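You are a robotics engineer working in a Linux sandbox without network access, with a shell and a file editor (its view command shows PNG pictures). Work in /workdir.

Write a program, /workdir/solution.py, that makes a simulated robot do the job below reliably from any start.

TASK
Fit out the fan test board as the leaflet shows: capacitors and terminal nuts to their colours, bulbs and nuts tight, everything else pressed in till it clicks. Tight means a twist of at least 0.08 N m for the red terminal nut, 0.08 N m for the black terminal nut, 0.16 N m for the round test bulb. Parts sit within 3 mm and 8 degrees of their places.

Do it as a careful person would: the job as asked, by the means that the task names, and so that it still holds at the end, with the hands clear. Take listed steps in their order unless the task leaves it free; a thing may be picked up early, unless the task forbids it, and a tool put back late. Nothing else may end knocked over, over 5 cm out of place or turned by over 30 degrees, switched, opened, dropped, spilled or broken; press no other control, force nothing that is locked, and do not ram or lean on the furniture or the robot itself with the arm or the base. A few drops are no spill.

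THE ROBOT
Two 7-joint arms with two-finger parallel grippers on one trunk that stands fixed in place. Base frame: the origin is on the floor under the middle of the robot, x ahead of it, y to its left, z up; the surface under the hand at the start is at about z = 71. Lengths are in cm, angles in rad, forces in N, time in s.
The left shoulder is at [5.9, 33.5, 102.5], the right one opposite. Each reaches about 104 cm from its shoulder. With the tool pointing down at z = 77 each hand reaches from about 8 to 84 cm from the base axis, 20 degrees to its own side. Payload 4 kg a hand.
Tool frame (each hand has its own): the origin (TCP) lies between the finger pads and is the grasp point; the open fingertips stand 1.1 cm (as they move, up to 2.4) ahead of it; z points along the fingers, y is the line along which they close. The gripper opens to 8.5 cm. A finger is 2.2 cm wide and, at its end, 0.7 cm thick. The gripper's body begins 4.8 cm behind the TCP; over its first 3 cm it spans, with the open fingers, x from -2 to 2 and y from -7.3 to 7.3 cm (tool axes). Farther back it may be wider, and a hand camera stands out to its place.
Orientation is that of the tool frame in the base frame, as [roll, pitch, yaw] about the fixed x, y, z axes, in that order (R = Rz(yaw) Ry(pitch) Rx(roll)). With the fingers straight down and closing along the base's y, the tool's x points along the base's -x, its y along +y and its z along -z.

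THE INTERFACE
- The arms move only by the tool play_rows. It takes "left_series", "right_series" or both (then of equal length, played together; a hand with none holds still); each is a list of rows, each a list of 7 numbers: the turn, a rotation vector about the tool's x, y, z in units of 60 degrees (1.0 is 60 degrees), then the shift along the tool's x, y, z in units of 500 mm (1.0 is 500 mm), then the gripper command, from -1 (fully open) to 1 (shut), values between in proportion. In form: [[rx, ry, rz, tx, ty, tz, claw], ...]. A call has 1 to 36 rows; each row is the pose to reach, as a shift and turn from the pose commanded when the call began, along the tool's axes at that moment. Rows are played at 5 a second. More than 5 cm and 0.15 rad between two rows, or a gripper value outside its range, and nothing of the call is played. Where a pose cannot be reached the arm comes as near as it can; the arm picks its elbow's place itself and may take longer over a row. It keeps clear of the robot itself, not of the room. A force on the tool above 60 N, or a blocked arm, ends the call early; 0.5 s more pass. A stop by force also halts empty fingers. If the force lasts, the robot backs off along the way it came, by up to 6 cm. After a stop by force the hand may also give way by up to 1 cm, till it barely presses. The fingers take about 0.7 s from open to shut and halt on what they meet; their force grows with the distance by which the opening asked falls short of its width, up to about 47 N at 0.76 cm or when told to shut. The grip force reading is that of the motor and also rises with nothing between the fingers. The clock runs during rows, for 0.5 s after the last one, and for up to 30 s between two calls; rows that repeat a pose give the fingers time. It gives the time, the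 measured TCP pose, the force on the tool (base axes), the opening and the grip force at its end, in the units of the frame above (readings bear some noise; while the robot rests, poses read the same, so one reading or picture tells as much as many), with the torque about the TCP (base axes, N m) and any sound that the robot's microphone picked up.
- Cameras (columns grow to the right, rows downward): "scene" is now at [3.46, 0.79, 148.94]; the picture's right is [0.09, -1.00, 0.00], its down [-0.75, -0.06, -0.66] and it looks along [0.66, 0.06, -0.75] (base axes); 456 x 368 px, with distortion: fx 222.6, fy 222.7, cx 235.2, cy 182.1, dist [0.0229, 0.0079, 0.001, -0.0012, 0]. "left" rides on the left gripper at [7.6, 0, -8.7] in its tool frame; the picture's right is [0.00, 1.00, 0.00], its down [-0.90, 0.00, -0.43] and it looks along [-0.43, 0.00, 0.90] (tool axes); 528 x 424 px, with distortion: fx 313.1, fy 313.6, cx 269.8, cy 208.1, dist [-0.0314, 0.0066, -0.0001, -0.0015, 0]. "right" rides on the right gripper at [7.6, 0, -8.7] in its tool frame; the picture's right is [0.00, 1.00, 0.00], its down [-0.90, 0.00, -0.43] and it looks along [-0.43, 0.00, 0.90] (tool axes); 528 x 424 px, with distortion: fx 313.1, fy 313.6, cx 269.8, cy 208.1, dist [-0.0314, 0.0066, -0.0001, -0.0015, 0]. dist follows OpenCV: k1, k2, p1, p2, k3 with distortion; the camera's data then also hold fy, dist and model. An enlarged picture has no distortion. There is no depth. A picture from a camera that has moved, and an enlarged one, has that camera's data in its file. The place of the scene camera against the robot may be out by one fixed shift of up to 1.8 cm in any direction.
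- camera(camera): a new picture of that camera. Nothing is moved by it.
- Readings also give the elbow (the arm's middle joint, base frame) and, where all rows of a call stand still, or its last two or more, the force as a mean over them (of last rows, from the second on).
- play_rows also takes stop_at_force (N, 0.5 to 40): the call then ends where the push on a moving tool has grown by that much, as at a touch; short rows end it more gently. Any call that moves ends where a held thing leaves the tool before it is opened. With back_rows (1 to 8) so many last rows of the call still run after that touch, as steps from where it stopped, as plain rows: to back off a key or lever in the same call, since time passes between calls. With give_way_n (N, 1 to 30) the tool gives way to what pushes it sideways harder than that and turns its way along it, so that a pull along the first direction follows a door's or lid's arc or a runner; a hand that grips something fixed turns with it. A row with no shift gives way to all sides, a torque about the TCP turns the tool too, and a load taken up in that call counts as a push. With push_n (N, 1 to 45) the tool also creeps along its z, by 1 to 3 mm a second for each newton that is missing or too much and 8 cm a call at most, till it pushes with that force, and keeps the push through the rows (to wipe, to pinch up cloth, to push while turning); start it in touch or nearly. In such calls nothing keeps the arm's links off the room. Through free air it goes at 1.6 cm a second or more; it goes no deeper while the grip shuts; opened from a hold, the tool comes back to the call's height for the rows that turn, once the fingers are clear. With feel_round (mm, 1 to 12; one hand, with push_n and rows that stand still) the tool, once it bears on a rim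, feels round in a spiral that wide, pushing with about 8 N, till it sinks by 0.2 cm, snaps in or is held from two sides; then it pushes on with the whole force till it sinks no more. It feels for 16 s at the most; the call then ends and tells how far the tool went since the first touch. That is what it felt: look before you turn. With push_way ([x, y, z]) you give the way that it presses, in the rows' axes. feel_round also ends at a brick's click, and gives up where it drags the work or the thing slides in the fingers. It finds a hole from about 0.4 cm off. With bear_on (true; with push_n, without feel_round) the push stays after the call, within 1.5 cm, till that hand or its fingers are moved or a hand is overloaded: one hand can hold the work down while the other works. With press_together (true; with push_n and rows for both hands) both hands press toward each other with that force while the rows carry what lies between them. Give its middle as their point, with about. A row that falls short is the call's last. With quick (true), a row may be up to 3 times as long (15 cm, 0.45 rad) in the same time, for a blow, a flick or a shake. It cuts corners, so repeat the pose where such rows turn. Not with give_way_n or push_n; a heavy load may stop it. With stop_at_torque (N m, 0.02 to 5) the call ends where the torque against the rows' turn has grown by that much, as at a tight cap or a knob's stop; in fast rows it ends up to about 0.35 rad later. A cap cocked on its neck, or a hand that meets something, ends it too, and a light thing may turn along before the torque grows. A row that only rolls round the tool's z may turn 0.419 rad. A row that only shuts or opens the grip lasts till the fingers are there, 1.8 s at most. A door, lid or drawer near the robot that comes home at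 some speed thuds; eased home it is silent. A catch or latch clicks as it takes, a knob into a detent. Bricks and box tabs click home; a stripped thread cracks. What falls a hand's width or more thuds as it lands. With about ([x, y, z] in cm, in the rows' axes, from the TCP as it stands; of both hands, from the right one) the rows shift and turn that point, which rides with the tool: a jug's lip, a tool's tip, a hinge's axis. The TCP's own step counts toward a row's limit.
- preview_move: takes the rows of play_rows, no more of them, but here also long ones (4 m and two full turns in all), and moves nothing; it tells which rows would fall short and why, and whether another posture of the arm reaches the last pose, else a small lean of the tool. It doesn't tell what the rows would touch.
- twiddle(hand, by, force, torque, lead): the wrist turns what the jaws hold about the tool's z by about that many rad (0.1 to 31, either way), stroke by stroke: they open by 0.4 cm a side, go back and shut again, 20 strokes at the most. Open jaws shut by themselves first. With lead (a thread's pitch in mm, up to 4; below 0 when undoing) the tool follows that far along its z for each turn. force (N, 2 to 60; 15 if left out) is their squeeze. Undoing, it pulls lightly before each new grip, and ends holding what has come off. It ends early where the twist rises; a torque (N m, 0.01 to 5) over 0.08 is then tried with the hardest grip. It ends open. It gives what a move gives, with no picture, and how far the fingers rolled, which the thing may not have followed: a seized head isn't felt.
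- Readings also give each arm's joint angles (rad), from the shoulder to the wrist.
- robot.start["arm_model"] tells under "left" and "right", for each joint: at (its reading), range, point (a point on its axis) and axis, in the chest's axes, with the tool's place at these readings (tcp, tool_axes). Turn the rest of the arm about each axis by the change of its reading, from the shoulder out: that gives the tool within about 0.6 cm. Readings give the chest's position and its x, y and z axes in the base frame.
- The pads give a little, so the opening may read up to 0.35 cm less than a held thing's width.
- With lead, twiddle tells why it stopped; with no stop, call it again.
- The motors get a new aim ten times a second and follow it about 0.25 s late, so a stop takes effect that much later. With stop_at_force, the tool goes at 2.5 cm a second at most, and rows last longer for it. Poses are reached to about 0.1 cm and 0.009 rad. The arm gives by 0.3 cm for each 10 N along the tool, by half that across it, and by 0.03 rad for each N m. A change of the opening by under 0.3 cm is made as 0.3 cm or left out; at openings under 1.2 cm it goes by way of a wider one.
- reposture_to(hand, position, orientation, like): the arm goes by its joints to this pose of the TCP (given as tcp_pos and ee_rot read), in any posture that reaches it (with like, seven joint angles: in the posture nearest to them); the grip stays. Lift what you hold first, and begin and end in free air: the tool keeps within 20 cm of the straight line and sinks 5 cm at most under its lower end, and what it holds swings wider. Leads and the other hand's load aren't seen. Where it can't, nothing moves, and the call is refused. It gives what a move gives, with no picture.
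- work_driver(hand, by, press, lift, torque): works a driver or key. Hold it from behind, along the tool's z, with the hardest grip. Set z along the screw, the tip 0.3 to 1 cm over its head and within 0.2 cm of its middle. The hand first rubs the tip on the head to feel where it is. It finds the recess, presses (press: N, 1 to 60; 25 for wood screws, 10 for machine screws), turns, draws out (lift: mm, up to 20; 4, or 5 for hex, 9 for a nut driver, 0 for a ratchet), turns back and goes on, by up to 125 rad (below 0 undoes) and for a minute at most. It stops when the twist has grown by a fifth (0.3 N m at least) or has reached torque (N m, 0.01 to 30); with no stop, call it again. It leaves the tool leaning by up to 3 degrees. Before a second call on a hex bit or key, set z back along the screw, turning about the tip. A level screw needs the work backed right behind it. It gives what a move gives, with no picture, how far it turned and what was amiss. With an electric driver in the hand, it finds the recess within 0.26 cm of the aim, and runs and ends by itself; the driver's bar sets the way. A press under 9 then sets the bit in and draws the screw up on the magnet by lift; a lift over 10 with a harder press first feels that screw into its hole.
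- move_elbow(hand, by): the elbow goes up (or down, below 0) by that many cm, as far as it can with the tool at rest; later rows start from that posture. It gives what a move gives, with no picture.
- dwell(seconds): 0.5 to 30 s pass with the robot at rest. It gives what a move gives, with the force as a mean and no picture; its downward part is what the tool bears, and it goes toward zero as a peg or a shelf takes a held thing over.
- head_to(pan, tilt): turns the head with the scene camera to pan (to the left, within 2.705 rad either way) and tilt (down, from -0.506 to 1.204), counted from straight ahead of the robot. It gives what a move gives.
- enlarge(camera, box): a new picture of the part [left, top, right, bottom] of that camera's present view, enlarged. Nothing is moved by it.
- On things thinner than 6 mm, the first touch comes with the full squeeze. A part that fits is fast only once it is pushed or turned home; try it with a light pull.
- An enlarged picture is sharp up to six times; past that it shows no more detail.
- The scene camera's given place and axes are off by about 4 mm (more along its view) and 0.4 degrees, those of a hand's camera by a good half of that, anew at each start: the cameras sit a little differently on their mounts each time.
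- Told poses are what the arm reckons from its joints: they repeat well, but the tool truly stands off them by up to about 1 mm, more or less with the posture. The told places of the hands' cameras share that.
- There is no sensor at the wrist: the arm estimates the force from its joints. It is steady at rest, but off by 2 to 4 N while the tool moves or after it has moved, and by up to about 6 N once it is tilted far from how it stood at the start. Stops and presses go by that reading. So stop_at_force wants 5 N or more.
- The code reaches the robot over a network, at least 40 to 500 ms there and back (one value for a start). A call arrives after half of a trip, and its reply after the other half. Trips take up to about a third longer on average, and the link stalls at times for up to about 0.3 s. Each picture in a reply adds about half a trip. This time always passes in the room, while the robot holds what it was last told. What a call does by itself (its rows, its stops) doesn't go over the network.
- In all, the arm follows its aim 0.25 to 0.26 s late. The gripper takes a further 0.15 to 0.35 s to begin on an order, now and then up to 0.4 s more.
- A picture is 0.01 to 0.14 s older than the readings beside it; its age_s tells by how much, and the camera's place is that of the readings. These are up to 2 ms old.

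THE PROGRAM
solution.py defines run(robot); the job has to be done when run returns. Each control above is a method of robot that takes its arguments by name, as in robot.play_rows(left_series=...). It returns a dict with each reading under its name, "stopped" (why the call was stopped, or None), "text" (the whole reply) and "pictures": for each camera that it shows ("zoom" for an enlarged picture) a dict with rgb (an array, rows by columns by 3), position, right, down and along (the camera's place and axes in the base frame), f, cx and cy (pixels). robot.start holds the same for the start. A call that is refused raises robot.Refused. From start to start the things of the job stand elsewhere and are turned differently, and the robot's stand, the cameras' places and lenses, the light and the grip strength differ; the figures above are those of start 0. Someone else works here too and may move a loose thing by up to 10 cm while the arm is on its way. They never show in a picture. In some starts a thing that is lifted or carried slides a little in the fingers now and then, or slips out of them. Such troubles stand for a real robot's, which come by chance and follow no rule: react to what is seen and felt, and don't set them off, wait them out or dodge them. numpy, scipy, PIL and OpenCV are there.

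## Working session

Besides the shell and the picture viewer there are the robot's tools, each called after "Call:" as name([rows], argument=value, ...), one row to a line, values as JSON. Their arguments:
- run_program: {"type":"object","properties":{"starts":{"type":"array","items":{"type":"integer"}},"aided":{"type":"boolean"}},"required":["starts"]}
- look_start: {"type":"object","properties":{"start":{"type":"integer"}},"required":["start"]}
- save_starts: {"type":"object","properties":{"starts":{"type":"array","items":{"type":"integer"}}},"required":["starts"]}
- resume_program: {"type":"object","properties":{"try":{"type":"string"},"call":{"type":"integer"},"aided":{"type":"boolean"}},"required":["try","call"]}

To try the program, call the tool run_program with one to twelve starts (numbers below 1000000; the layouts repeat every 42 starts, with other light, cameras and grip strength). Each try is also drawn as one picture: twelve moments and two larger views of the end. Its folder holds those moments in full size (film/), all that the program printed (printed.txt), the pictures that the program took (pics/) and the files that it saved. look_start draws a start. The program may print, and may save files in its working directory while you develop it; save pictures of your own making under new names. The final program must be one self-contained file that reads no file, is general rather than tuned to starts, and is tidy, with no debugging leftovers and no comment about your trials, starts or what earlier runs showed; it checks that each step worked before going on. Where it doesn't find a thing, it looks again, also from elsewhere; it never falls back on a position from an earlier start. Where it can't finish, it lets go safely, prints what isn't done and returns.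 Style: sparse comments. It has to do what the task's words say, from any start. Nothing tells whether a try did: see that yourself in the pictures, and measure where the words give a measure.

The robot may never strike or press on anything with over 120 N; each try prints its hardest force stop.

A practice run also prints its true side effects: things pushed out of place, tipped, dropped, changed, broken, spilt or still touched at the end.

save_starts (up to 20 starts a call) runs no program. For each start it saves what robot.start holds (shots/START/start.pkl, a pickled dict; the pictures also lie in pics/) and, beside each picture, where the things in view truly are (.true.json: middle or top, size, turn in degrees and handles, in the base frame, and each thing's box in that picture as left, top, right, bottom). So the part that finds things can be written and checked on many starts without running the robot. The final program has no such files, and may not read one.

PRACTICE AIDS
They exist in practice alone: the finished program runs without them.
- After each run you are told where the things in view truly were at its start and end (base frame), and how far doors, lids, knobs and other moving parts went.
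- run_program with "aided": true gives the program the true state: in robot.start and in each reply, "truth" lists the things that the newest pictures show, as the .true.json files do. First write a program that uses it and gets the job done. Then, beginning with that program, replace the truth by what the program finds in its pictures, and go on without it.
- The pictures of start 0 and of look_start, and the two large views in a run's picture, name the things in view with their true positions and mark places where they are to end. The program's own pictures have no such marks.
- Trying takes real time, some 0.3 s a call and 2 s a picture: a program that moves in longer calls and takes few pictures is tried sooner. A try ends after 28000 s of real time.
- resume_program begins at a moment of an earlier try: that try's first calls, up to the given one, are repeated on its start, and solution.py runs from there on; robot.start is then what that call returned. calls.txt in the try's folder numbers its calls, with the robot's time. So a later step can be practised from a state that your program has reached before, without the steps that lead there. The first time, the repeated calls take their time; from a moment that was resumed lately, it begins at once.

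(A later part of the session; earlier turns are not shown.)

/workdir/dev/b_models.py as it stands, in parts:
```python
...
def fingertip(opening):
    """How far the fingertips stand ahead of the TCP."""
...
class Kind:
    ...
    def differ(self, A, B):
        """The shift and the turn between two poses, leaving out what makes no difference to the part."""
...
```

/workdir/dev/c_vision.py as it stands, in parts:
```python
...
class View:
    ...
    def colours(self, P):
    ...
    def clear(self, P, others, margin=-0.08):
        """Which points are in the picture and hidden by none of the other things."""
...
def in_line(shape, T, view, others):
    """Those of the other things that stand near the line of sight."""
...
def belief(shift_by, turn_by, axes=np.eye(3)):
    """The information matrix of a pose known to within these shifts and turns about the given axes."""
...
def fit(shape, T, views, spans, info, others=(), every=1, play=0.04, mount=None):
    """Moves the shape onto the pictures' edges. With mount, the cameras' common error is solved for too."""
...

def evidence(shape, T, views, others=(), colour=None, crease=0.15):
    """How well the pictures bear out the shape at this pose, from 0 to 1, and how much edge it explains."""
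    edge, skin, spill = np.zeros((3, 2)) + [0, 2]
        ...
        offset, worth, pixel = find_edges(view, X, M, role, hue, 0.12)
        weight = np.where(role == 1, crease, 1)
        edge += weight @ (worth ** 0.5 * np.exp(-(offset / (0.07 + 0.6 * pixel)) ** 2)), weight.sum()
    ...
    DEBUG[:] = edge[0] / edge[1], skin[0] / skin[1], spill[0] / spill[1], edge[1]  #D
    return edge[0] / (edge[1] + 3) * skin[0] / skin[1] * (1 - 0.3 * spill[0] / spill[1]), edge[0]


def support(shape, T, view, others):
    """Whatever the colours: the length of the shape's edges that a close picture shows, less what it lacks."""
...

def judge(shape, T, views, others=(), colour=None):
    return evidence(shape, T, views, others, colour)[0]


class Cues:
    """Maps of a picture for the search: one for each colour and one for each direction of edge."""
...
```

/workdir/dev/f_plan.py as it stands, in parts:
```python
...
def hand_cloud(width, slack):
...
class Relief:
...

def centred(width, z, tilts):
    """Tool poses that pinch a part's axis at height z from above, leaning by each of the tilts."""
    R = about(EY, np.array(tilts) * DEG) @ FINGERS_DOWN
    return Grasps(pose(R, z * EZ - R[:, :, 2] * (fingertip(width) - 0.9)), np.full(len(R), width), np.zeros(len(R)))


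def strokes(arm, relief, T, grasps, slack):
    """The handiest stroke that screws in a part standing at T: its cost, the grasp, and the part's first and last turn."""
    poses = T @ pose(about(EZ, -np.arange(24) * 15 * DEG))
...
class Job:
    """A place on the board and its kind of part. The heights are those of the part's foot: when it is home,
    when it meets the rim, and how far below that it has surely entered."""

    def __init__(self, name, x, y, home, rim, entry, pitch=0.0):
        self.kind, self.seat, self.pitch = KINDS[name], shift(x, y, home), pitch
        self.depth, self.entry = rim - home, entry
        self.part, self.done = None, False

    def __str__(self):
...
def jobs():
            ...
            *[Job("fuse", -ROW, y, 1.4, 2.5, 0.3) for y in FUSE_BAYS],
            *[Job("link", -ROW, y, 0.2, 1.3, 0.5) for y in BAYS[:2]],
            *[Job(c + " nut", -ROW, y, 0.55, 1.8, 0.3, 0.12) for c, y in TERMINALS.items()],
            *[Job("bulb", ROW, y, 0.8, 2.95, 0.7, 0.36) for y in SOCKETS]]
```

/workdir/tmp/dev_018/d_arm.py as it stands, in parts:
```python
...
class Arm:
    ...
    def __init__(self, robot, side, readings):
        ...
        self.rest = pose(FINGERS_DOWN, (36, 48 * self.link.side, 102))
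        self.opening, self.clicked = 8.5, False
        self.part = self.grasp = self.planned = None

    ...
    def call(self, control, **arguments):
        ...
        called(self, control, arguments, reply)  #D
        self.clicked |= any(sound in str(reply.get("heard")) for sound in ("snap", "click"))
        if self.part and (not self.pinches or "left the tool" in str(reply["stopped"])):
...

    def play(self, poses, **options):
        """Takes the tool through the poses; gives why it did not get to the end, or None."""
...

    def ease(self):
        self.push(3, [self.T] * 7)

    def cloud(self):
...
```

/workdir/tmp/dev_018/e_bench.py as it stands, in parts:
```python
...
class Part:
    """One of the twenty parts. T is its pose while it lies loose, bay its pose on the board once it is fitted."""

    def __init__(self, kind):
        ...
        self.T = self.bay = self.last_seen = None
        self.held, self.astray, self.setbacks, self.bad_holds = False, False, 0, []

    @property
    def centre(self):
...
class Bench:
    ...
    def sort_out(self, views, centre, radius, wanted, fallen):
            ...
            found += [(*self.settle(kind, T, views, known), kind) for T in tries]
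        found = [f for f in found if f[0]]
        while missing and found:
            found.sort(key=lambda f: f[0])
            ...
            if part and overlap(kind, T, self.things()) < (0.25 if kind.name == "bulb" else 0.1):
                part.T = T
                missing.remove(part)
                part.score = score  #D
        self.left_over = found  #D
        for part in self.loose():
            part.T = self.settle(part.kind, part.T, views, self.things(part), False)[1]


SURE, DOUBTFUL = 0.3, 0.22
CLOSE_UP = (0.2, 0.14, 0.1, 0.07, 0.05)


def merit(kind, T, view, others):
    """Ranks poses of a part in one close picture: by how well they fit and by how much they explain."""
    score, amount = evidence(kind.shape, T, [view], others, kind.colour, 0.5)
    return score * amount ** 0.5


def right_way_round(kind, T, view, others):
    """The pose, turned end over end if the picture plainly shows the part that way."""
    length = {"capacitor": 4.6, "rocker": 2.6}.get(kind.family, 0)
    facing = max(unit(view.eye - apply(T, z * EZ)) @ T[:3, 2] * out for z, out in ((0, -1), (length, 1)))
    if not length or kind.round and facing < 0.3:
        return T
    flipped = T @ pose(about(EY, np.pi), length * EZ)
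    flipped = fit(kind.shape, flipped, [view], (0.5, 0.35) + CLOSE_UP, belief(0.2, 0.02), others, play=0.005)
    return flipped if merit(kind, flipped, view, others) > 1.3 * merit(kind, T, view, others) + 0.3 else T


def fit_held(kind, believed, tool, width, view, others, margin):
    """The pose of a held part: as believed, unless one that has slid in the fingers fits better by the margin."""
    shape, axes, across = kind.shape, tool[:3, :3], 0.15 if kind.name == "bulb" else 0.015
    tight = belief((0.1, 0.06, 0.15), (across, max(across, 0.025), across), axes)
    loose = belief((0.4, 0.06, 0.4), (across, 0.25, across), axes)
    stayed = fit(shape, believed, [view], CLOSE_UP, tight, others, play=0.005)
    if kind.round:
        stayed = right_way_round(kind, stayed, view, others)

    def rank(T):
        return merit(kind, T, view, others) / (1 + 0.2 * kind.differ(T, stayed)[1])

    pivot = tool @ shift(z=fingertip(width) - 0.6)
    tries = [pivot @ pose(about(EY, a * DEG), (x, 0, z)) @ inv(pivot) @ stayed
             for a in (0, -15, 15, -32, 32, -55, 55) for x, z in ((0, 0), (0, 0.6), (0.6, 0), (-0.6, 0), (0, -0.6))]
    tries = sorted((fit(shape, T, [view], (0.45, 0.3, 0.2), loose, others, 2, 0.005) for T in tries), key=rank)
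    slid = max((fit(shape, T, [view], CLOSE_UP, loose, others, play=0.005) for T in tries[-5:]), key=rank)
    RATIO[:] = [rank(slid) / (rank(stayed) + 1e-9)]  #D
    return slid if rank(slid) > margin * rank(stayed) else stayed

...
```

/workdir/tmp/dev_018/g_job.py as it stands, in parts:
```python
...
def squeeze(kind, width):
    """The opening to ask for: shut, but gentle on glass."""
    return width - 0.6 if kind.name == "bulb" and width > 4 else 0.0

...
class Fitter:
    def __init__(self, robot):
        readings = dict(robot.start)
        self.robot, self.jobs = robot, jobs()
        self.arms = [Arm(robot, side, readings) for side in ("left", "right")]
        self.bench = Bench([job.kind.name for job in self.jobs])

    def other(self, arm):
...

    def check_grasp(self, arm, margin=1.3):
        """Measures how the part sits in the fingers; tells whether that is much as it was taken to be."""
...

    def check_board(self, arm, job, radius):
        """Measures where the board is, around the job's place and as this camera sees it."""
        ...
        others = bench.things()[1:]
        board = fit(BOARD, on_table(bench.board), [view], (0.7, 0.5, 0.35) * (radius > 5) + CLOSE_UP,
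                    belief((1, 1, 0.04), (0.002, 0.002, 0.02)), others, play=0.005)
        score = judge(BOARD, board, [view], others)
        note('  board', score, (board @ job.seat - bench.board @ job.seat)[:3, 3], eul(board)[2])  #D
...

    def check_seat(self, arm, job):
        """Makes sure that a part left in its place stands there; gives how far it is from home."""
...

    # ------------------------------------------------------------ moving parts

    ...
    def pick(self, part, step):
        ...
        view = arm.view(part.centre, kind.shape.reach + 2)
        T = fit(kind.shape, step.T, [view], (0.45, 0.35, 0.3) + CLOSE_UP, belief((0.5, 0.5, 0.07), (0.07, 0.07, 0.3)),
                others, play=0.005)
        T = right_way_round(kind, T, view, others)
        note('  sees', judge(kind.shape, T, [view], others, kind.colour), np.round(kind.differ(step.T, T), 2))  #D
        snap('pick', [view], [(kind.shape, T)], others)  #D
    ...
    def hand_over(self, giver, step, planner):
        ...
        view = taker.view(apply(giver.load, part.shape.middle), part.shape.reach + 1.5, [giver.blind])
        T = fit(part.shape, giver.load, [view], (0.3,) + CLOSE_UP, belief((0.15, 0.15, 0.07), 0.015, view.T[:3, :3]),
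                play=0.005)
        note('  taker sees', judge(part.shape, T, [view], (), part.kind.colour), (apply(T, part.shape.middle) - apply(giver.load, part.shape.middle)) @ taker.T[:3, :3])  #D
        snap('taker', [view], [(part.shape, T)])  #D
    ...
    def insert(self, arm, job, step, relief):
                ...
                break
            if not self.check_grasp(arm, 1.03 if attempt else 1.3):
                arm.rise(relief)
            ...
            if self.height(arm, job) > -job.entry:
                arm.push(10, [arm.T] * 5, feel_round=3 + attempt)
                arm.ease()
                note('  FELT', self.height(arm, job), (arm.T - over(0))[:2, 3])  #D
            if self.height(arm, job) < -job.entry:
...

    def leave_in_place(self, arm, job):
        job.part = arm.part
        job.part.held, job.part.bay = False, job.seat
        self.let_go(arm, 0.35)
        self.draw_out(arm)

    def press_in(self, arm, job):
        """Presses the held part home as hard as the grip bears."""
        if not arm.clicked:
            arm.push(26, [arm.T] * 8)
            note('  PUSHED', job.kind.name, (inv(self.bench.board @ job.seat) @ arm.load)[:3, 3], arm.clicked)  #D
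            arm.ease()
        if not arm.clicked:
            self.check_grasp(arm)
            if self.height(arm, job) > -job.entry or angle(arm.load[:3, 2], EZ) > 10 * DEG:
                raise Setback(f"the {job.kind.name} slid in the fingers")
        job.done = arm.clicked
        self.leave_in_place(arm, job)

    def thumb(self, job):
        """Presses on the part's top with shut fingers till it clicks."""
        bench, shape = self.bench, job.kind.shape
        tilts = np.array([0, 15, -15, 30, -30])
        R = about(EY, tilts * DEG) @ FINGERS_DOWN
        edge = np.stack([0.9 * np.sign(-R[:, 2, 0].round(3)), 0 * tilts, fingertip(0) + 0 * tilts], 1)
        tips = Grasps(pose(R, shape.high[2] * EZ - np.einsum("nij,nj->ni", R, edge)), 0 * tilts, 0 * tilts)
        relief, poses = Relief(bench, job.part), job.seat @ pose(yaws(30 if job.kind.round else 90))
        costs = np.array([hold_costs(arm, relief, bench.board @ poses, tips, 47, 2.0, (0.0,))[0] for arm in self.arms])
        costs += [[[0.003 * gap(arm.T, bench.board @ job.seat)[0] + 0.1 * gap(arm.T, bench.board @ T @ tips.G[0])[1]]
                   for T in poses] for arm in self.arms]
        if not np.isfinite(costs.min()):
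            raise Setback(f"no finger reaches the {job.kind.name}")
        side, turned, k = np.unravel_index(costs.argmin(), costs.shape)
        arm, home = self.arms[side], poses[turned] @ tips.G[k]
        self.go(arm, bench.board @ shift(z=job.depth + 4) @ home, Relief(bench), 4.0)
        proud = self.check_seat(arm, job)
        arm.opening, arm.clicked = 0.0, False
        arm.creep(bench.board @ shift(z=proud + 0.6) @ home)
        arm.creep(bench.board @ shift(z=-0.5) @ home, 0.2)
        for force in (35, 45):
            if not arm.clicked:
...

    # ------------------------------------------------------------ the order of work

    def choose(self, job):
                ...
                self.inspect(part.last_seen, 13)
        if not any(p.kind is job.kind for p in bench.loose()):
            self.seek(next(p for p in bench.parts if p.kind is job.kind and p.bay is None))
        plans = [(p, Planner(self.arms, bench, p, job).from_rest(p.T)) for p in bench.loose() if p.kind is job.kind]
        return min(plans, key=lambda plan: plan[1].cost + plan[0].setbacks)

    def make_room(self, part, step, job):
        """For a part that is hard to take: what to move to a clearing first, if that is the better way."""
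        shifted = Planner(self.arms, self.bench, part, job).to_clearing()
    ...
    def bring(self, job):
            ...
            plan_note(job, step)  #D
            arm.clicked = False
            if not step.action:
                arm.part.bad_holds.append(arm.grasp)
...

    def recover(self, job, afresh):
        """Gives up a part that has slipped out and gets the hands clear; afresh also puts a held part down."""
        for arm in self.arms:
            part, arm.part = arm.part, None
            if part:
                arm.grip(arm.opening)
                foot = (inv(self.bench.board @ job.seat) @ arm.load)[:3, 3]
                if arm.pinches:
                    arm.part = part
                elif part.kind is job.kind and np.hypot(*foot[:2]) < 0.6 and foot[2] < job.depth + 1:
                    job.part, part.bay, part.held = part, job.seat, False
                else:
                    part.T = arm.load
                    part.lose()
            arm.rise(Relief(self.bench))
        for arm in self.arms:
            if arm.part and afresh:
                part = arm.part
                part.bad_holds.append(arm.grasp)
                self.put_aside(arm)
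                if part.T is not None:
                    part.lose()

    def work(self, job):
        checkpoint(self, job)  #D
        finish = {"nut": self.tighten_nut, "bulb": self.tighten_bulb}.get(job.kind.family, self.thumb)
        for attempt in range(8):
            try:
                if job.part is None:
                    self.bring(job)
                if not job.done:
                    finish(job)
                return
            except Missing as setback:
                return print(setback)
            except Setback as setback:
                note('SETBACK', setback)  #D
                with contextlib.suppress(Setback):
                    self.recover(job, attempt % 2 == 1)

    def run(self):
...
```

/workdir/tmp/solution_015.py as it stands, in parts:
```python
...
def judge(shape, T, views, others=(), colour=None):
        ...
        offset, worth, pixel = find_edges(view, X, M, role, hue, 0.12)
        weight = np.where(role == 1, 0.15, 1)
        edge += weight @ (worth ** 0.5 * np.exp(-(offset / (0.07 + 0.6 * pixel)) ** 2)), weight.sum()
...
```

```bash
cd /workdir; python3 - <<'E'
p='dev/e_bench.py'; s=open(p).read()
i=s.index('SURE, DOUBTFUL')
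s=s[:i]+'''SURE, DOUBTFUL = 0.3, 0.22
CLOSE_UP = (0.2, 0.14, 0.1, 0.07, 0.05)


def close_fit(shape, T, view, others, info, wide=()):
    return fit(shape, T, [view], wide + CLOSE_UP, info, others, play=0.005)


def end_over_end(T, length):
    return T @ pose(about(EY, np.pi), length * EZ)


def end_vote(kind, T, view, others):
    """How much the colour of a capacitor's visible end speaks for this pose; below zero it speaks against it."""
    length = kind.shape.high[2]
    facing, z, out = max((unit(view.eye - apply(T, z * EZ)) @ T[:3, 2] * out, z, out) for z, out in ((0, -1), (length, 1)))
    disc, rim = (apply(T, r * yaws(18)[:, 0] + z * EZ) for r in (0.5, 1.1))
    disc = disc[view.clear(disc, in_line(kind.shape, T, view, others))]
    if facing < 0.22 or len(disc) < 8:
        return 0.0
    colour = np.median(view.colours(disc), 0) + 10
    if kind.name.startswith("white"):  # the metal end can glare, so a bright end proves little
        return out * np.clip(5 - 8 * colour.mean() / np.percentile(view.colours(rim).mean(1) + 10, 70), -1, 3)
    hue = np.array(PALETTE[COLOURS[kind.colour]][:2])
    return out * np.clip(4 - 8 * np.log(colour[:2] / colour[1:]) @ hue / (hue @ hue), -3, 3)


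def right_way_round(part, T, view, others):
    """The pose, turned end over end once the pictures taken so far speak against it."""
    shape = part.shape
    if part.kind.family == "capacitor":
        other, vote = end_over_end(T, shape.high[2]), end_vote(part.kind, T, view, others)
    elif part.kind.family == "rocker":
        tries = [close_fit(shape, end_over_end(T, z), view, others, belief(0.2, 0.02)) for z in (2.6, shape.high[2])]
        other = max(tries, key=lambda U: support(shape, U, view, others))
        vote = np.clip((support(shape, T, view, others) - support(shape, other, view, others)) / 2, -3, 3)
    else:
        return T
    faith = min(part.faith + vote, 4)
    part.faith = abs(faith)
    if faith < 0 or vote < 0: note('  FAITH', part.kind.name, faith, vote)  #D
    return T if faith >= 0 else other


def fit_held(kind, believed, planned, tool, width, view, others, margin):
    """The pose of a held part: as believed or planned, unless one that has slid fits better by the margin."""
    shape, axes = kind.shape, tool[:3, :3]
    tight = belief((0.1, 0.06, 0.15), (0.015, 0.025, 0.015), axes)
    loose = belief((0.4, 0.06, 0.4), (0.015, 0.25, 0.015), axes)
    pivot = tool @ shift(z=fingertip(width) - 0.6)

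    def rank(T):
        return support(shape, T, view, others) - 6 * min(kind.differ(T, U)[1] for U in (believed, planned)) ** 2

    tries = [pivot @ pose(about(EY, a * DEG), (x, 0, z)) @ inv(pivot) @ believed
             for a in (0, -16, 16, -35, 35) for x, z in ((0, 0), (0, 0.6), (0.6, 0), (-0.6, 0), (0, -0.6))]
    tries = sorted((fit(shape, T, [view], (0.45, 0.3, 0.2), loose, others, 2, 0.005) for T in tries), key=rank)
    found = [(close_fit(shape, believed, view, others, tight), 0), (close_fit(shape, planned, view, others, tight), 1.5),
             *[(close_fit(shape, T, view, others, loose), margin) for T in tries[-7:]]]
    RATIO[:] = [rank(found[0][0]), rank(found[1][0]), max(rank(f[0]) for f in found[2:])]  #D
    return max(found, key=lambda f: rank(f[0]) - f[1])[0]


RATIO = []  #D
'''
s=s.replace('''        self.held, self.astray, self.setbacks, self.bad_holds = False, False, 0, []
''','''        self.held, self.astray, self.setbacks, self.bad_holds = False, False, 0, []
        self.faith = 0.0
''')
s=s.replace('''    """One of the twenty parts. T is its pose while it lies loose, bay its pose on the board once it is fitted."""
''','''    """One of the twenty parts. T is its pose while it lies loose, bay its pose on the board once it is fitted,
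    and faith how much speaks for which of its ends is which."""
''')
s=s.replace('''        found = [f for f in found if f[0]]
''','''        found = [(score * (0.8 if T[2, 2] < -0.9 else 1), T, kind) for score, T, kind in found if score]
''')
s=s.replace('''                part.T = T
                missing.remove(part)
''','''                part.T, part.faith = T, 0.5 if fallen else 1.5
                missing.remove(part)
''')
s=s.replace('''            part.T = self.settle(part.kind, part.T, views, self.things(part), False)[1]
''','''            part.T = self.settle(part.kind, part.T, views, self.things(part), False)[1]
            for view in views if part.kind.family == "capacitor" else ():
                part.T = right_way_round(part, part.T, view, self.things(part))
''')
open(p,'w').write(s)

p='dev/c_vision.py'; s=open(p).read()
s=s.replace('''def evidence(shape, T, views, others=(), colour=None, crease=0.15):
    """How well the pictures bear out the shape at this pose, from 0 to 1, and how much edge it explains."""''','''def judge(shape, T, views, others=(), colour=None):
    """How well the pictures bear out the shape at this pose, from 0 to 1."""''')
s=s.replace("weight = np.where(role == 1, crease, 1)","weight = np.where(role == 1, 0.15, 1)")
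s=s.replace("(1 - 0.3 * spill[0] / spill[1]), edge[0]","(1 - 0.3 * spill[0] / spill[1])")
s=s.replace('''def judge(shape, T, views, others=(), colour=None):
    return evidence(shape, T, views, others, colour)[0]


''','')
open(p,'w').write(s)
E
cat > tmp/v10.py <<'E'
import os; os.environ['OMP_NUM_THREADS']='1'; os.environ['OPENBLAS_NUM_THREADS']='1'
exec(open('/workdir/dev/off.py').read())
cv2.setNumThreads(1)
H=pickle.load(open('data/hands.pkl','rb')); part=int(sys.argv[1]); out=[]
for n,(path,name,Tt,tool,w) in enumerate(H):
    if n%2!=part: continue
    rng=np.random.default_rng(n); kind=KINDS[name]; view,_,others=saved(path); pivot=tool@shift(z=fingertip(w)-0.6)
    for c in range(3):
        a=rng.uniform(0,6.28); r=rng.uniform(.25,.9)*(c>0)+0.05; rot=rng.normal()*DEG+(c==2)*rng.choice([-1,1])*rng.uniform(6,25)*DEG
        bel=pivot@pose(about(EY,rot),(r*np.cos(a),0,r*np.sin(a)))@inv(pivot)@Tt
        T=fit_held(kind,bel,bel,tool,w,view,others,5.0); out.append((kind.family,c,n,*kind.differ(T,Tt),RATIO[2]-RATIO[0],RATIO[0]))
pickle.dump(out,open(f'tmp/res{part}.pkl','wb'))
E
time (python3 tmp/v10.py 0 & python3 tmp/v10.py 1; wait); cat > tmp/v11.py <<'E'
import pickle,numpy as np,itertools
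R=sorted(sum((pickle.load(open(f'tmp/res{p}.pkl','rb')) for p in (0,1)),[]))
for k,g in itertools.groupby(R,key=lambda r:r[:2]):
    v=np.array([r[3:] for r in g]); print(k,len(v),'ok',np.mean((v[:,0]<.2)&(v[:,1]<.1)).round(2),'big',np.mean((v[:,0]>.4)|(v[:,1]>.25)).round(2),'gain',np.percentile(v[:,2],[0,20,50,90,100]).round(1),'stay',np.percentile(v[:,3],[0,20,50,100]).round(1))
E
python3 tmp/v11.py
```

```text
('bulb', 0) 23 ok 1.0 big 0.0 gain [-2.   0.1  1.1  3.   4.7] stay [ 6.4  8.4 11.  14.2]
('bulb', 1) 23 ok 0.43 big 0.22 gain [ 7.4 11.1 16.2 24.8 29.2] stay [-14.  -10.8  -6.4   4.5]
('bulb', 2) 23 ok 0.39 big 0.35 gain [ 1.4  9.  18.1 23.  26.3] stay [-13.3 -11.4  -6.8   8.2]
('capacitor', 0) 54 ok 1.0 big 0.0 gain [-8.3  0.1  0.9  7.8 11.3] stay [-0.6  7.8 16.6 28. ]
('capacitor', 1) 54 ok 0.93 big 0.04 gain [ 0.3 10.  19.5 39.1 51.7] stay [-23.4 -10.2  -6.1  18.6]
('capacitor', 2) 54 ok 0.87 big 0.07 gain [ 5.9 10.6 21.4 35.8 48.2] stay [-17.8 -10.6  -6.2  10.9]
('fuse', 0) 29 ok 0.97 big 0.0 gain [-1.2  0.2  0.6  2.2  5.1] stay [ 2.4  6.7  7.4 16.8]
('fuse', 1) 29 ok 0.83 big 0.14 gain [ 4.3  5.3  7.6 22.4 27.5] stay [-13.9  -3.8  -0.9   4.8]
('fuse', 2) 29 ok 0.59 big 0.28 gain [ 1.4  4.2  7.4 24.  30.5] stay [-14.6  -6.9  -0.8   4.3]
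('knob', 0) 4 ok 1.0 big 0.0 gain [0.7 0.7 1.  1.9 2.1] stay [15.4 15.6 16.3 16.9]
('knob', 1) 4 ok 1.0 big 0.0 gain [20.  20.6 21.6 23.4 23.8] stay [-6.5 -5.6 -4.8 -2.1]
('knob', 2) 4 ok 1.0 big 0.0 gain [18.6 20.5 23.4 26.8 27.6] stay [-10.4  -8.4  -5.7  -3.2]
('lens', 0) 15 ok 1.0 big 0.0 gain [-0.   0.1  0.3  0.8  1.4] stay [3.2 4.2 4.9 7. ]
('lens', 1) 15 ok 0.67 big 0.13 gain [ 1.9  5.1  7.8 10.9 11.1] stay [-6.2 -4.6 -2.8  4.2]
('lens', 2) 15 ok 0.67 big 0.2 gain [ 2.6  4.7  6.2 11.  11.8] stay [-6.7 -3.6 -1.7  2.2]
('link', 0) 32 ok 1.0 big 0.0 gain [-0.6  0.6  1.4  4.   6.8] stay [ 2.5  3.6  4.6 10.1]
('link', 1) 32 ok 0.59 big 0.09 gain [ 1.8  5.7  8.2 15.7 17.9] stay [-7.5 -5.1 -3.   9.4]
('link', 2) 32 ok 0.5 big 0.25 gain [ 2.7  4.8  7.5 15.3 17.6] stay [-7.1 -5.  -1.9  1.3]
('nut', 0) 11 ok 1.0 big 0.0 gain [0.8 1.2 1.7 2.8 3.8] stay [ 7.8  9.3 10.1 11.3]
('nut', 1) 11 ok 1.0 big 0.0 gain [ 8.4 14.2 15.6 20.5 20.8] stay [-8.1 -6.7 -5.4  3.3]
('nut', 2) 11 ok 1.0 big 0.0 gain [10.1 12.  15.2 21.4 22.8] stay [-10.1  -8.5  -4.2   1.7]
('regulator', 0) 3 ok 1.0 big 0.0 gain [0.2 0.2 0.2 0.7 0.9] stay [19.8 19.9 19.9 22. ]
('regulator', 1) 3 ok 1.0 big 0.0 gain [19.1 24.7 33.3 38.1 39.3] stay [-17.2 -15.4 -12.6   1. ]
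('regulator', 2) 3 ok 1.0 big 0.0 gain [14.9 17.9 22.4 28.7 30.2] stay [-9.2 -7.  -3.7  5.2]
('rocker', 0) 16 ok 1.0 big 0.0 gain [-0.5  0.4  0.8  3.2  4.3] stay [12.1 13.9 15.7 19.1]
('rocker', 1) 16 ok 0.88 big 0.0 gain [10.  16.4 21.9 25.7 32. ] stay [-14.4  -6.5  -3.4   7. ]
('rocker', 2) 16 ok 0.81 big 0.06 gain [11.3 13.9 16.9 26.6 32.8] stay [-13.2 -10.   -2.5   4.1]
real	1m19.366s
user	2m37.131s
sys	0m0.279s
```

```bash
cd /workdir; python3 - <<'E'
p='dev/e_bench.py'; s=open(p).read()
s=s.replace("loose = belief((0.4, 0.06, 0.4), (0.015, 0.25, 0.015), axes)","loose = belief((0.4, 0.06, 0.4), (0.015, 0.04 if shape.globe else 0.25, 0.015), axes)")
s=s.replace('''        return support(shape, T, view, others) - 6 * min(kind.differ(T, U)[1] for U in (believed, planned)) ** 2
''','''        turned = min(kind.differ(T, U)[1] for U in (believed, planned))
        return support(shape, T, view, others) - 3 * turned * (1 + turned)
''')
s=s.replace('''    found = [(close_fit(shape, believed, view, others, tight), 0), (close_fit(shape, planned, view, others, tight), 1.5),
             *[(close_fit(shape, T, view, others, loose), margin) for T in tries[-7:]]]
    RATIO[:] = [rank(found[0][0]), rank(found[1][0]), max(rank(f[0]) for f in found[2:])]  #D
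    return max(found, key=lambda f: rank(f[0]) - f[1])[0]
''','''    stayed, as_planned = (close_fit(shape, T, view, others, tight) for T in (believed, planned))
    slid = max((close_fit(shape, T, view, others, loose) for T in tries[-7:]), key=rank)
    RATIO[:] = [rank(stayed), rank(as_planned), rank(slid)]  #D
    stayed = as_planned if rank(as_planned) > rank(stayed) + 1.5 else stayed
    return slid if rank(slid) > rank(stayed) + np.clip(rank(stayed) + 1.5, 1.5, margin) else stayed
''')
open(p,'w').write(s)

p='dev/d_arm.py'; s=open(p).read()
s=s.replace("        self.opening, self.clicked = 8.5, False\n","        self.opening = 8.5\n")
s=s.replace('''        self.clicked |= any(sound in str(reply.get("heard")) for sound in ("snap", "click"))''','''        self.readings["clicked"] |= any(sound in str(reply.get("heard")) for sound in ("snap", "click"))''')
s=s.replace('''    def ease(self):
        self.push(3, [self.T] * 7)
''','''    def press(self, force):
        """Presses on the spot, giving way sideways so that nothing gets cocked."""
        self.push(force, [self.T] * 8, give_way_n=3)

    def is_held_down(self):
        """Pulls lightly; tells whether what is in the fingers stayed where it is."""
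        low = self.T
        self.move(moved(low, 0.5 * EZ), 0.15)
        note('  PULL rose', self.T[2, 3] - low[2, 3], self.reading('contact_force'))  #D
        if self.T[2, 3] - low[2, 3] > 0.22:
            return False
        self.move(moved(self.T, -0.4 * EZ), 0.2)
        return True
''')
s=s.replace('''    def play(self, poses, **options):''','''    def play(self, poses, **options):''')
open(p,'w').write(s)

p='dev/f_plan.py'; s=open(p).read()
s=s.replace('''def centred(width, z, tilts):
    """Tool poses that pinch a part's axis at height z from above, leaning by each of the tilts."""
    R = about(EY, np.array(tilts) * DEG) @ FINGERS_DOWN
    return Grasps(pose(R, z * EZ - R[:, :, 2] * (fingertip(width) - 0.9)), np.full(len(R), width), np.zeros(len(R)))
''','''def centred(width, z, tilts):
    """Tool poses that pinch a part's axis at height z from above, leaning by each of the tilts."""
    R = about(EY, np.array(tilts) * DEG) @ FINGERS_DOWN
    return Grasps(pose(R, z * EZ - R[:, :, 2] * (fingertip(width) - 1.1)), np.full(len(R), width), np.zeros(len(R)))


TURNING = {"nut": centred(2.48, 1.4, [0]), "bulb": centred(4.5, 5.35, [0, 15, -15, 30, -30, 45, -45])}
''')
s=s.replace('''    when it meets the rim, and how far below that it has surely entered."""

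    def __init__(self, name, x, y, home, rim, entry, pitch=0.0):
        self.kind, self.seat, self.pitch = KINDS[name], shift(x, y, home), pitch
        self.depth, self.entry = rim - home, entry
        self.part, self.done = None, False
''','''    when it meets the rim, and how far below that it has surely entered. A thread has a pitch and a run in rad."""

    def __init__(self, name, x, y, home, rim, entry, pitch=0.0, run=0.0):
        self.kind, self.seat, self.pitch, self.run = KINDS[name], shift(x, y, home), pitch, run
        self.depth, self.entry = rim - home, entry
        self.part, self.done, self.proud, self.turned = None, False, 0.0, 0.0

    def takes(self, part, board):
        """Whether the part stands in this place."""
        T = inv(board @ self.seat) @ part.T
        return part.kind is self.kind and np.hypot(*T[:2, 3]) < 0.6 and -0.6 < T[2, 3] < self.depth + 0.6 and T[2, 2] > 0.9

    def receive(self, part, board):
        self.proud, self.turned = float(np.clip((inv(board @ self.seat) @ part.T)[2, 3], 0, self.depth)), 0.0
        self.part, part.bay, part.held = part, self.seat, False
''')
s=s.replace("0.55, 1.8, 0.3, 0.12)","0.55, 1.8, 0.3, 0.12, 35)").replace("0.8, 2.95, 0.7, 0.36)","0.8, 2.95, 0.85, 0.36, 17)").replace('Job("link", -ROW, y, 0.2, 1.3, 0.5)','Job("link", -ROW, y, 0.25, 1.3, 0.5)')
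open(p,'w').write(s)

p='dev/g_job.py'; s=open(p).read()
s=s.replace('''    """The opening to ask for: shut, but gentle on glass."""
    return width - 0.6 if kind.name == "bulb" and width > 4 else 0.0''','''    """The opening to ask for: shut, but gentle on glass."""
    return width - 0.6 if kind.name == "bulb" and width > 4 else 0.0''')
s=s.replace('''        readings = dict(robot.start)
        self.robot, self.jobs = robot, jobs()
        self.arms = [Arm(robot, side, readings) for side in ("left", "right")]
        self.bench = Bench([job.kind.name for job in self.jobs])
''','''        self.robot, self.jobs, self.readings = robot, jobs(), dict(robot.start, clicked=False)
        self.arms = [Arm(robot, side, self.readings) for side in ("left", "right")]
        self.bench = Bench([job.kind.name for job in self.jobs])

    @property
    def clicked(self):
        return self.readings["clicked"]
''')
a=s.index('    def check_grasp('); b=s.index('    def check_board(')
s=s[:a]+'''    def check_grasp(self, arm, margin=5.0):
        """Measures how the part sits in the fingers; tells whether that is much as it was taken to be."""
        part, kind, others, believed = arm.part, arm.part.kind, self.bench.things(), arm.load
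        view = arm.view(apply(believed, kind.shape.middle), kind.shape.reach + 0.7)
        found = fit_held(kind, believed, arm.T @ inv(arm.planned.G), arm.T, arm.width, view, others, margin)
        T = right_way_round(part, found, view, others)
        note('  in hand', judge(kind.shape, T, [view], others, kind.colour), np.round(RATIO, 1), (apply(T, kind.shape.middle) - apply(believed, kind.shape.middle)) @ arm.T[:3, :3], (rotvec(T[:3, :3] @ believed[:3, :3].T) @ arm.T[:3, :3] / DEG).round(1), 'SLID' * int(np.any(np.greater(kind.differ(believed, T), (0.17, 0.06)))))  #D
        snap('hand', [view], [(kind.shape, T)], others)  #D
        arm.grasp = Grasps(inv(T) @ arm.T, arm.grasp.width, arm.grasp.flaw)
        if T is not found:
            arm.planned = arm.grasp
        return np.all(np.less(kind.differ(believed, T), (0.3, 0.1)))

'''+s[b:]
s=s.replace('''        board = fit(BOARD, on_table(bench.board), [view], (0.7, 0.5, 0.35) * (radius > 5) + CLOSE_UP,
                    belief((1, 1, 0.04), (0.002, 0.002, 0.02)), others, play=0.005)
''','''        board = close_fit(BOARD, on_table(bench.board), view, others, belief((1, 1, 0.04), (0.002, 0.002, 0.02)),
                          (0.7, 0.5, 0.35) * (radius > 5))
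''')
a=s.index('    def check_seat('); b=s.index('    # ------------------------------------------------------------ moving parts')
s=s[:a]+s[b:]
s=s.replace('''        T = fit(kind.shape, step.T, [view], (0.45, 0.35, 0.3) + CLOSE_UP, belief((0.5, 0.5, 0.07), (0.07, 0.07, 0.3)),
                others, play=0.005)
        T = right_way_round(kind, T, view, others)
''','''        T = close_fit(kind.shape, step.T, view, others, belief((0.5, 0.5, 0.07), (0.07, 0.07, 0.3)), (0.45, 0.35, 0.3))
        T = right_way_round(part, T, view, others)
''')
s=s.replace('''        T = fit(part.shape, giver.load, [view], (0.3,) + CLOSE_UP, belief((0.15, 0.15, 0.07), 0.015, view.T[:3, :3]),
                play=0.005)
''','''        T = close_fit(part.shape, giver.load, view, (), belief((0.15, 0.15, 0.07), 0.015, view.T[:3, :3]), (0.3,))
''')
s=s.replace("self.check_grasp(arm, 1.03 if attempt else 1.3)","self.check_grasp(arm, 2.5 if attempt else 5.0)")
s=s.replace('''                arm.push(10, [arm.T] * 5, feel_round=3 + attempt)
                arm.ease()
''','''                arm.push(10, [arm.T] * 5, feel_round=3 + attempt)
                arm.press(3)
''')
a=s.index('    def leave_in_place('); b=s.index('    # ------------------------------------------------------------ the order of work')
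s=s[:a]+'''    def leave_in_place(self, arm, job):
        arm.part.T = arm.load
        job.receive(arm.part, self.bench.board)
        self.let_go(arm, 0.35)
        self.draw_out(arm)

    def give_up_place(self, job, why):
        part, job.part = job.part, None
        part.T = self.bench.board @ job.seat
        part.lose()
        raise Setback(f"the {job.kind.name} {why}")

    def press_in(self, arm, job):
        """Presses the held part home as hard as the grip bears."""
        if not self.clicked:
            arm.press(26)
            note('  PUSHED', job.kind.name, (inv(self.bench.board @ job.seat) @ arm.load)[:3, 3], angle(arm.load[:3, 2], EZ) / DEG, self.clicked, arm.reading('contact_force'))  #D
            arm.press(3)
        if not self.clicked:
            self.check_grasp(arm)
            if self.height(arm, job) > -job.entry or angle(arm.load[:3, 2], EZ) > 10 * DEG:
                raise Setback(f"the {job.kind.name} slid in the fingers")
        job.done = self.clicked
        self.leave_in_place(arm, job)

    def thumb(self, job):
        """Presses on the part's top with shut fingers till it clicks."""
        bench, shape = self.bench, job.kind.shape
        tilts = np.array([0, 15, -15, 30, -30])
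        R = about(EY, tilts * DEG) @ FINGERS_DOWN
        edge = np.stack([0.9 * np.sign(-R[:, 2, 0].round(3)), 0 * tilts, fingertip(0) + 0 * tilts], 1)
        tips = Grasps(pose(R, shape.high[2] * EZ - np.einsum("nij,nj->ni", R, edge)), 0 * tilts, 0.02 * np.abs(tilts))
        relief, poses = Relief(bench, job.part), job.seat @ pose(yaws(30 if job.kind.round else 90))
        costs = np.array([hold_costs(arm, relief, bench.board @ poses, tips, 47, 2.0, (0.0,))[0] for arm in self.arms])
        costs += [[[0.003 * gap(arm.T, bench.board @ job.seat)[0] + 0.1 * gap(arm.T, bench.board @ T @ tips.G[0])[1]]
                   for T in poses] for arm in self.arms]
        if not np.isfinite(costs.min()):
            return
        side, turned, k = np.unravel_index(costs.argmin(), costs.shape)
        arm, home = self.arms[side], poses[turned] @ tips.G[k]
        self.go(arm, bench.board @ shift(z=job.depth + 4) @ home, Relief(bench), 4.0)
        self.check_board(arm, job, 8)
        arm.opening = 0.0
        arm.creep(bench.board @ shift(z=job.proud + 0.7) @ home)
        arm.creep(bench.board @ shift(z=-0.9) @ home, 0.2)
        touch = (inv(bench.board) @ arm.T - home)[2, 3]
        note('  thumb touches', touch, 'expected', job.proud)  #D
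        for force in (35, 45):
            if not self.clicked and -0.6 < touch < job.depth - job.entry + 0.25:
                arm.press(force)
                note('  THUMB', job.kind.name, arm.side, tilts[k], force, (inv(bench.board) @ arm.T - home)[:3, 3], self.clicked, arm.reading('contact_force'))  #D
        if touch > -0.6:
            arm.press(3)
        job.done, job.proud = self.clicked, float(np.clip((inv(bench.board) @ arm.T - home)[2, 3], 0, job.depth))
        arm.move(bench.board @ shift(z=job.depth + 4) @ home, 1.5)
        if touch <= -0.6 and not job.done:
            self.give_up_place(job, "is not in its place")

    def catch_thread(self, arm, job, relief):
        """Turns the held part under light pressure till a light pull no longer lifts it."""
        axis, globe = (self.bench.board @ job.seat)[:3, 3], job.kind.shape.globe
        for _ in range(3):
            if globe:  # the socket holds the foot, so the bulb stands straight once its globe is over the middle
                arm.push(5, line_to(arm.T, moved(arm.T, (axis - apply(arm.load, globe[1])) * (1, 1, 0)), 0.1) + [])
            start = arm.T
            ahead = np.array(swivel(start, axis if globe else arm.load[:3, 3], 2.2))
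            free = np.isfinite(relief.crowding(ahead, hand_cloud(float(arm.grasp.width), 0.35)))
            ahead = list(ahead[:max(4, np.argmin([*(free & (arm.link.solve(ahead)[1] < 0.9)), False]))])
            arm.push(7, ahead)
            arm.press(3)
            note('  THREAD', len(ahead) * 0.12, 'height', self.height(arm, job), (axis - apply(arm.load, job.kind.shape.middle))[:2])  #D
            if arm.is_held_down():
                return self.leave_in_place(arm, job)
            arm.move(moved(start, 0.3 * EZ))
            arm.creep(moved(start, -0.5 * EZ), 0.12)
        raise Setback(f"the thread of the {job.kind.name} does not catch")

    def screw(self, job):
        """Turns a threaded part down, stroke by stroke, till the twist shows that it is tight."""
        bench, relief, is_nut = self.bench, Relief(self.bench, job.part), job.kind.family == "nut"
        plans = [(*strokes(arm, relief, bench.board @ job.seat, TURNING[job.kind.family], 0.35), arm) for arm in self.arms]
        _, grasp, first, last, arm = min(plans, key=lambda plan: plan[0] + 0.003 * gap(plan[4].T, bench.board)[0])
        if grasp is None:
            raise Setback(f"no hand can turn the {job.kind.name}")
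        note('  turn', arm.side, first, last, _, round(angle(grasp.G[:3, 2], -EZ) / DEG))  #D

        def hold(by=0.0):
            height = max(0.0, job.proud - job.turned / (2 * np.pi) * job.pitch)
            return bench.board @ job.seat @ pose(about(EZ, first - by), height * EZ) @ grasp.G

        def sweep(start, end):
            angles = np.linspace(start, end, int(abs(end - start) / (0.38 if is_nut else 0.12)) + 2)[1:]
            if is_nut:
                return [arm.T @ pose(about(EZ, a - start)) for a in angles]
            return [moved(hold(a), -EZ * max(0, a - start) / (2 * np.pi) * job.pitch) for a in angles]

        self.go(arm, moved(hold(), 5 * EZ), Relief(bench), grasp.width + 0.7)
        self.check_board(arm, job, 8)
        if not self.reach_down(arm, hold(), Relief(bench)):
            return self.draw_out(arm)
        stops, limit = 0, job.turned + 1.6 * job.run
        while job.turned < limit:
            before = arm.T
            if is_nut and job.turned > job.run + 2:
                reply = arm.call("twiddle", hand=arm.side, by=min(first - last, 2.0), lead=10 * job.pitch, torque=0.16)
                job.done, by = "torque asked" in str(reply["stopped"]), reply.get("fingers rolled", 0)
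                arm.opening = grasp.width + 0.7
            else:
                arm.grip(grasp.width - (0.4 if is_nut else 0.6))
                if abs(arm.width - grasp.width) > 0.36:
                    arm.grip(grasp.width + 0.7)
                    break
                before, rows = arm.T, sweep(0, first - last)
                why = arm.play(rows) if is_nut else arm.play(rows, stop_at_torque=0.35)
                by = (0.4 - rotvec(arm.T[:3, :3] @ before[:3, :3].T)[2]) % (2 * np.pi) - 0.4
                stops = stops + 1 if why and by < 0.6 else 0
                job.done = not is_nut and stops >= (2 if job.turned > 0.8 * job.run else 4)
                note('  STROKE', by, job.turned, arm.T[2, 3] - hold()[2, 3], arm.width, arm.reading('moment'), arm.reading('contact_force'), arm.reading('grasp_force'))  #D
                arm.grip(grasp.width + 0.7)
            job.turned += max(by, 0.3)
            if job.done:
                break
            arm.play(sweep((0.4 - rotvec(arm.T[:3, :3] @ hold()[:3, :3].T)[2]) % (2 * np.pi) - 0.4, 0))
            arm.move(hold())
        note('  SCREWED', job.kind.name, job.turned, job.done)  #D
        arm.move(moved(arm.T, 5 * EZ), 1)

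    def tug(self, job):
        """Takes hold of a part that would not go home and pulls lightly: if it is loose, it comes out again."""
        bench, part = self.bench, job.part
        part.T = bench.board @ job.seat
        planner = Planner(self.arms, bench, part, job)
        arm = min(self.arms, key=lambda arm: planner.seat_costs[arm].min())
        grasp = planner.grasps[planner.seat_costs[arm].argmin()]
        place = shift(z=job.proud) @ inv(bench.board) @ planner.seating(arm, single(grasp))[1][0] @ grasp.G
        self.go(arm, bench.board @ shift(z=5) @ place, Relief(bench), grasp.width + 0.7)
        self.check_board(arm, job, 8)
        if not (self.reach_down(arm, bench.board @ place, Relief(bench)) and self.shut(arm, part, grasp)):
            self.draw_out(arm)
            self.give_up_place(job, "does not stand as it should")
        if arm.is_held_down():
            job.done = not job.pitch and job.proud < 0.2
            self.let_go(arm, 0.35)
            part.held = False
        else:
            job.part = part.bay = None
        self.draw_out(arm)

'''+s[b:]
s=s.replace('''        if not any(p.kind is job.kind for p in bench.loose()):
            self.seek(next(p for p in bench.parts if p.kind is job.kind and p.bay is None))
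        plans''','''        if not any(p.kind is job.kind for p in bench.loose()):
            self.seek(next(p for p in bench.parts if p.kind is job.kind and p.bay is None))
        for part in bench.loose():
            if job.takes(part, bench.board):
                job.receive(part, bench.board)
                raise Setback(f"the {part.kind.name} already stands in its place")
        plans''')
s=s.replace("            arm.clicked = False\n","            self.readings[\"clicked\"] = False\n")
a=s.index('    def recover(')
s=s[:a]+'''    def recover(self, job, afresh):
        """Gives up a part that has slipped out and gets the hands clear; afresh also puts a held part down."""
        for arm in self.arms:
            part, arm.part = arm.part, None
            if part:
                arm.grip(arm.opening)
                part.T = arm.load
                if job.takes(part, self.bench.board) and (not arm.pinches or self.clicked or arm.is_held_down()):
                    arm.part, job.done = part, self.clicked
                    self.leave_in_place(arm, job)
                elif arm.pinches:
                    arm.part = part
                else:
                    part.lose()
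            arm.rise(Relief(self.bench))
        for arm in self.arms:
            if arm.part and afresh:
                part = arm.part
                part.bad_holds.append(arm.grasp)
                self.put_aside(arm)
                if part.T is not None:
                    part.lose()

    def work(self, job):
        checkpoint(self, job)  #D
        self.readings["clicked"] = False
        for attempt in range(8):
            try:
                if job.part is None:
                    self.bring(job)
                for step in (self.screw if job.pitch else self.thumb, self.tug):
                    if not job.done:
                        step(job)
            except Missing as setback:
                return print(setback)
            except Setback as setback:
                note('SETBACK', setback)  #D
                with contextlib.suppress(Setback):
                    self.recover(job, attempt % 2 == 1)
            if job.done:
                return

    def stand_back(self):
        """Puts down whatever is held and takes the hands clear."""
        for arm in self.arms:
            with contextlib.suppress(Setback):
                if arm.part:
                    self.put_aside(arm)
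            with contextlib.suppress(Setback):
                arm.rise(Relief(self.bench))
                arm.park(Relief(self.bench))

    def run(self):
        try:
            self.take_stock()
            regulator = next(job for job in self.jobs if job.kind.name == "regulator")
            for job in self.jobs + self.jobs:
                if skip(job): continue  #D
                if not job.done and (job.kind.name != "knob" or regulator.part):
                    self.work(job)
        except Setback as setback:
            print(setback)
        checkpoint(self, None)  #D
        if self.bench.board is not None:
            self.stand_back()
        for job in self.jobs:
            if not job.done:
                print("Not done:", job)


def run(robot):
    begin(robot)  #D
    Fitter(robot).run()
'''
s=s.replace(", 0.1) + [])",", 0.1))")
open(p,'w').write(s)
E
grep -n "clicked\|ease()" dev/*.py | grep -v "#D" | cut -c1-140; python3 dev/mk.py; python3 -m pyflakes solution.py 2>/dev/null | head
```

```text
dev/d_arm.py:129:        self.readings["clicked"] |= any(sound in str(reply.get("heard")) for sound in ("snap", "click"))
dev/g_job.py:35:        self.robot, self.jobs, self.readings = robot, jobs(), dict(robot.start, clicked=False)
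dev/g_job.py:40:    def clicked(self):
dev/g_job.py:41:        return self.readings["clicked"]
dev/g_job.py:347:        if not self.clicked:
dev/g_job.py:351:        if not self.clicked:
dev/g_job.py:355:        job.done = self.clicked
dev/g_job.py:381:            if not self.clicked and -0.6 < touch < job.depth - job.entry + 0.25:
dev/g_job.py:386:        job.done, job.proud = self.clicked, float(np.clip((inv(bench.board) @ arm.T - home)[2, 3], 0, job.depth))
dev/g_job.py:532:            self.readings["clicked"] = False
dev/g_job.py:551:                if job.takes(part, self.bench.board) and (not arm.pinches or self.clicked or arm.is_held_down()):
dev/g_job.py:552:                    arm.part, job.done = part, self.clicked
dev/g_job.py:569:        self.readings["clicked"] = False
2393 lines
```

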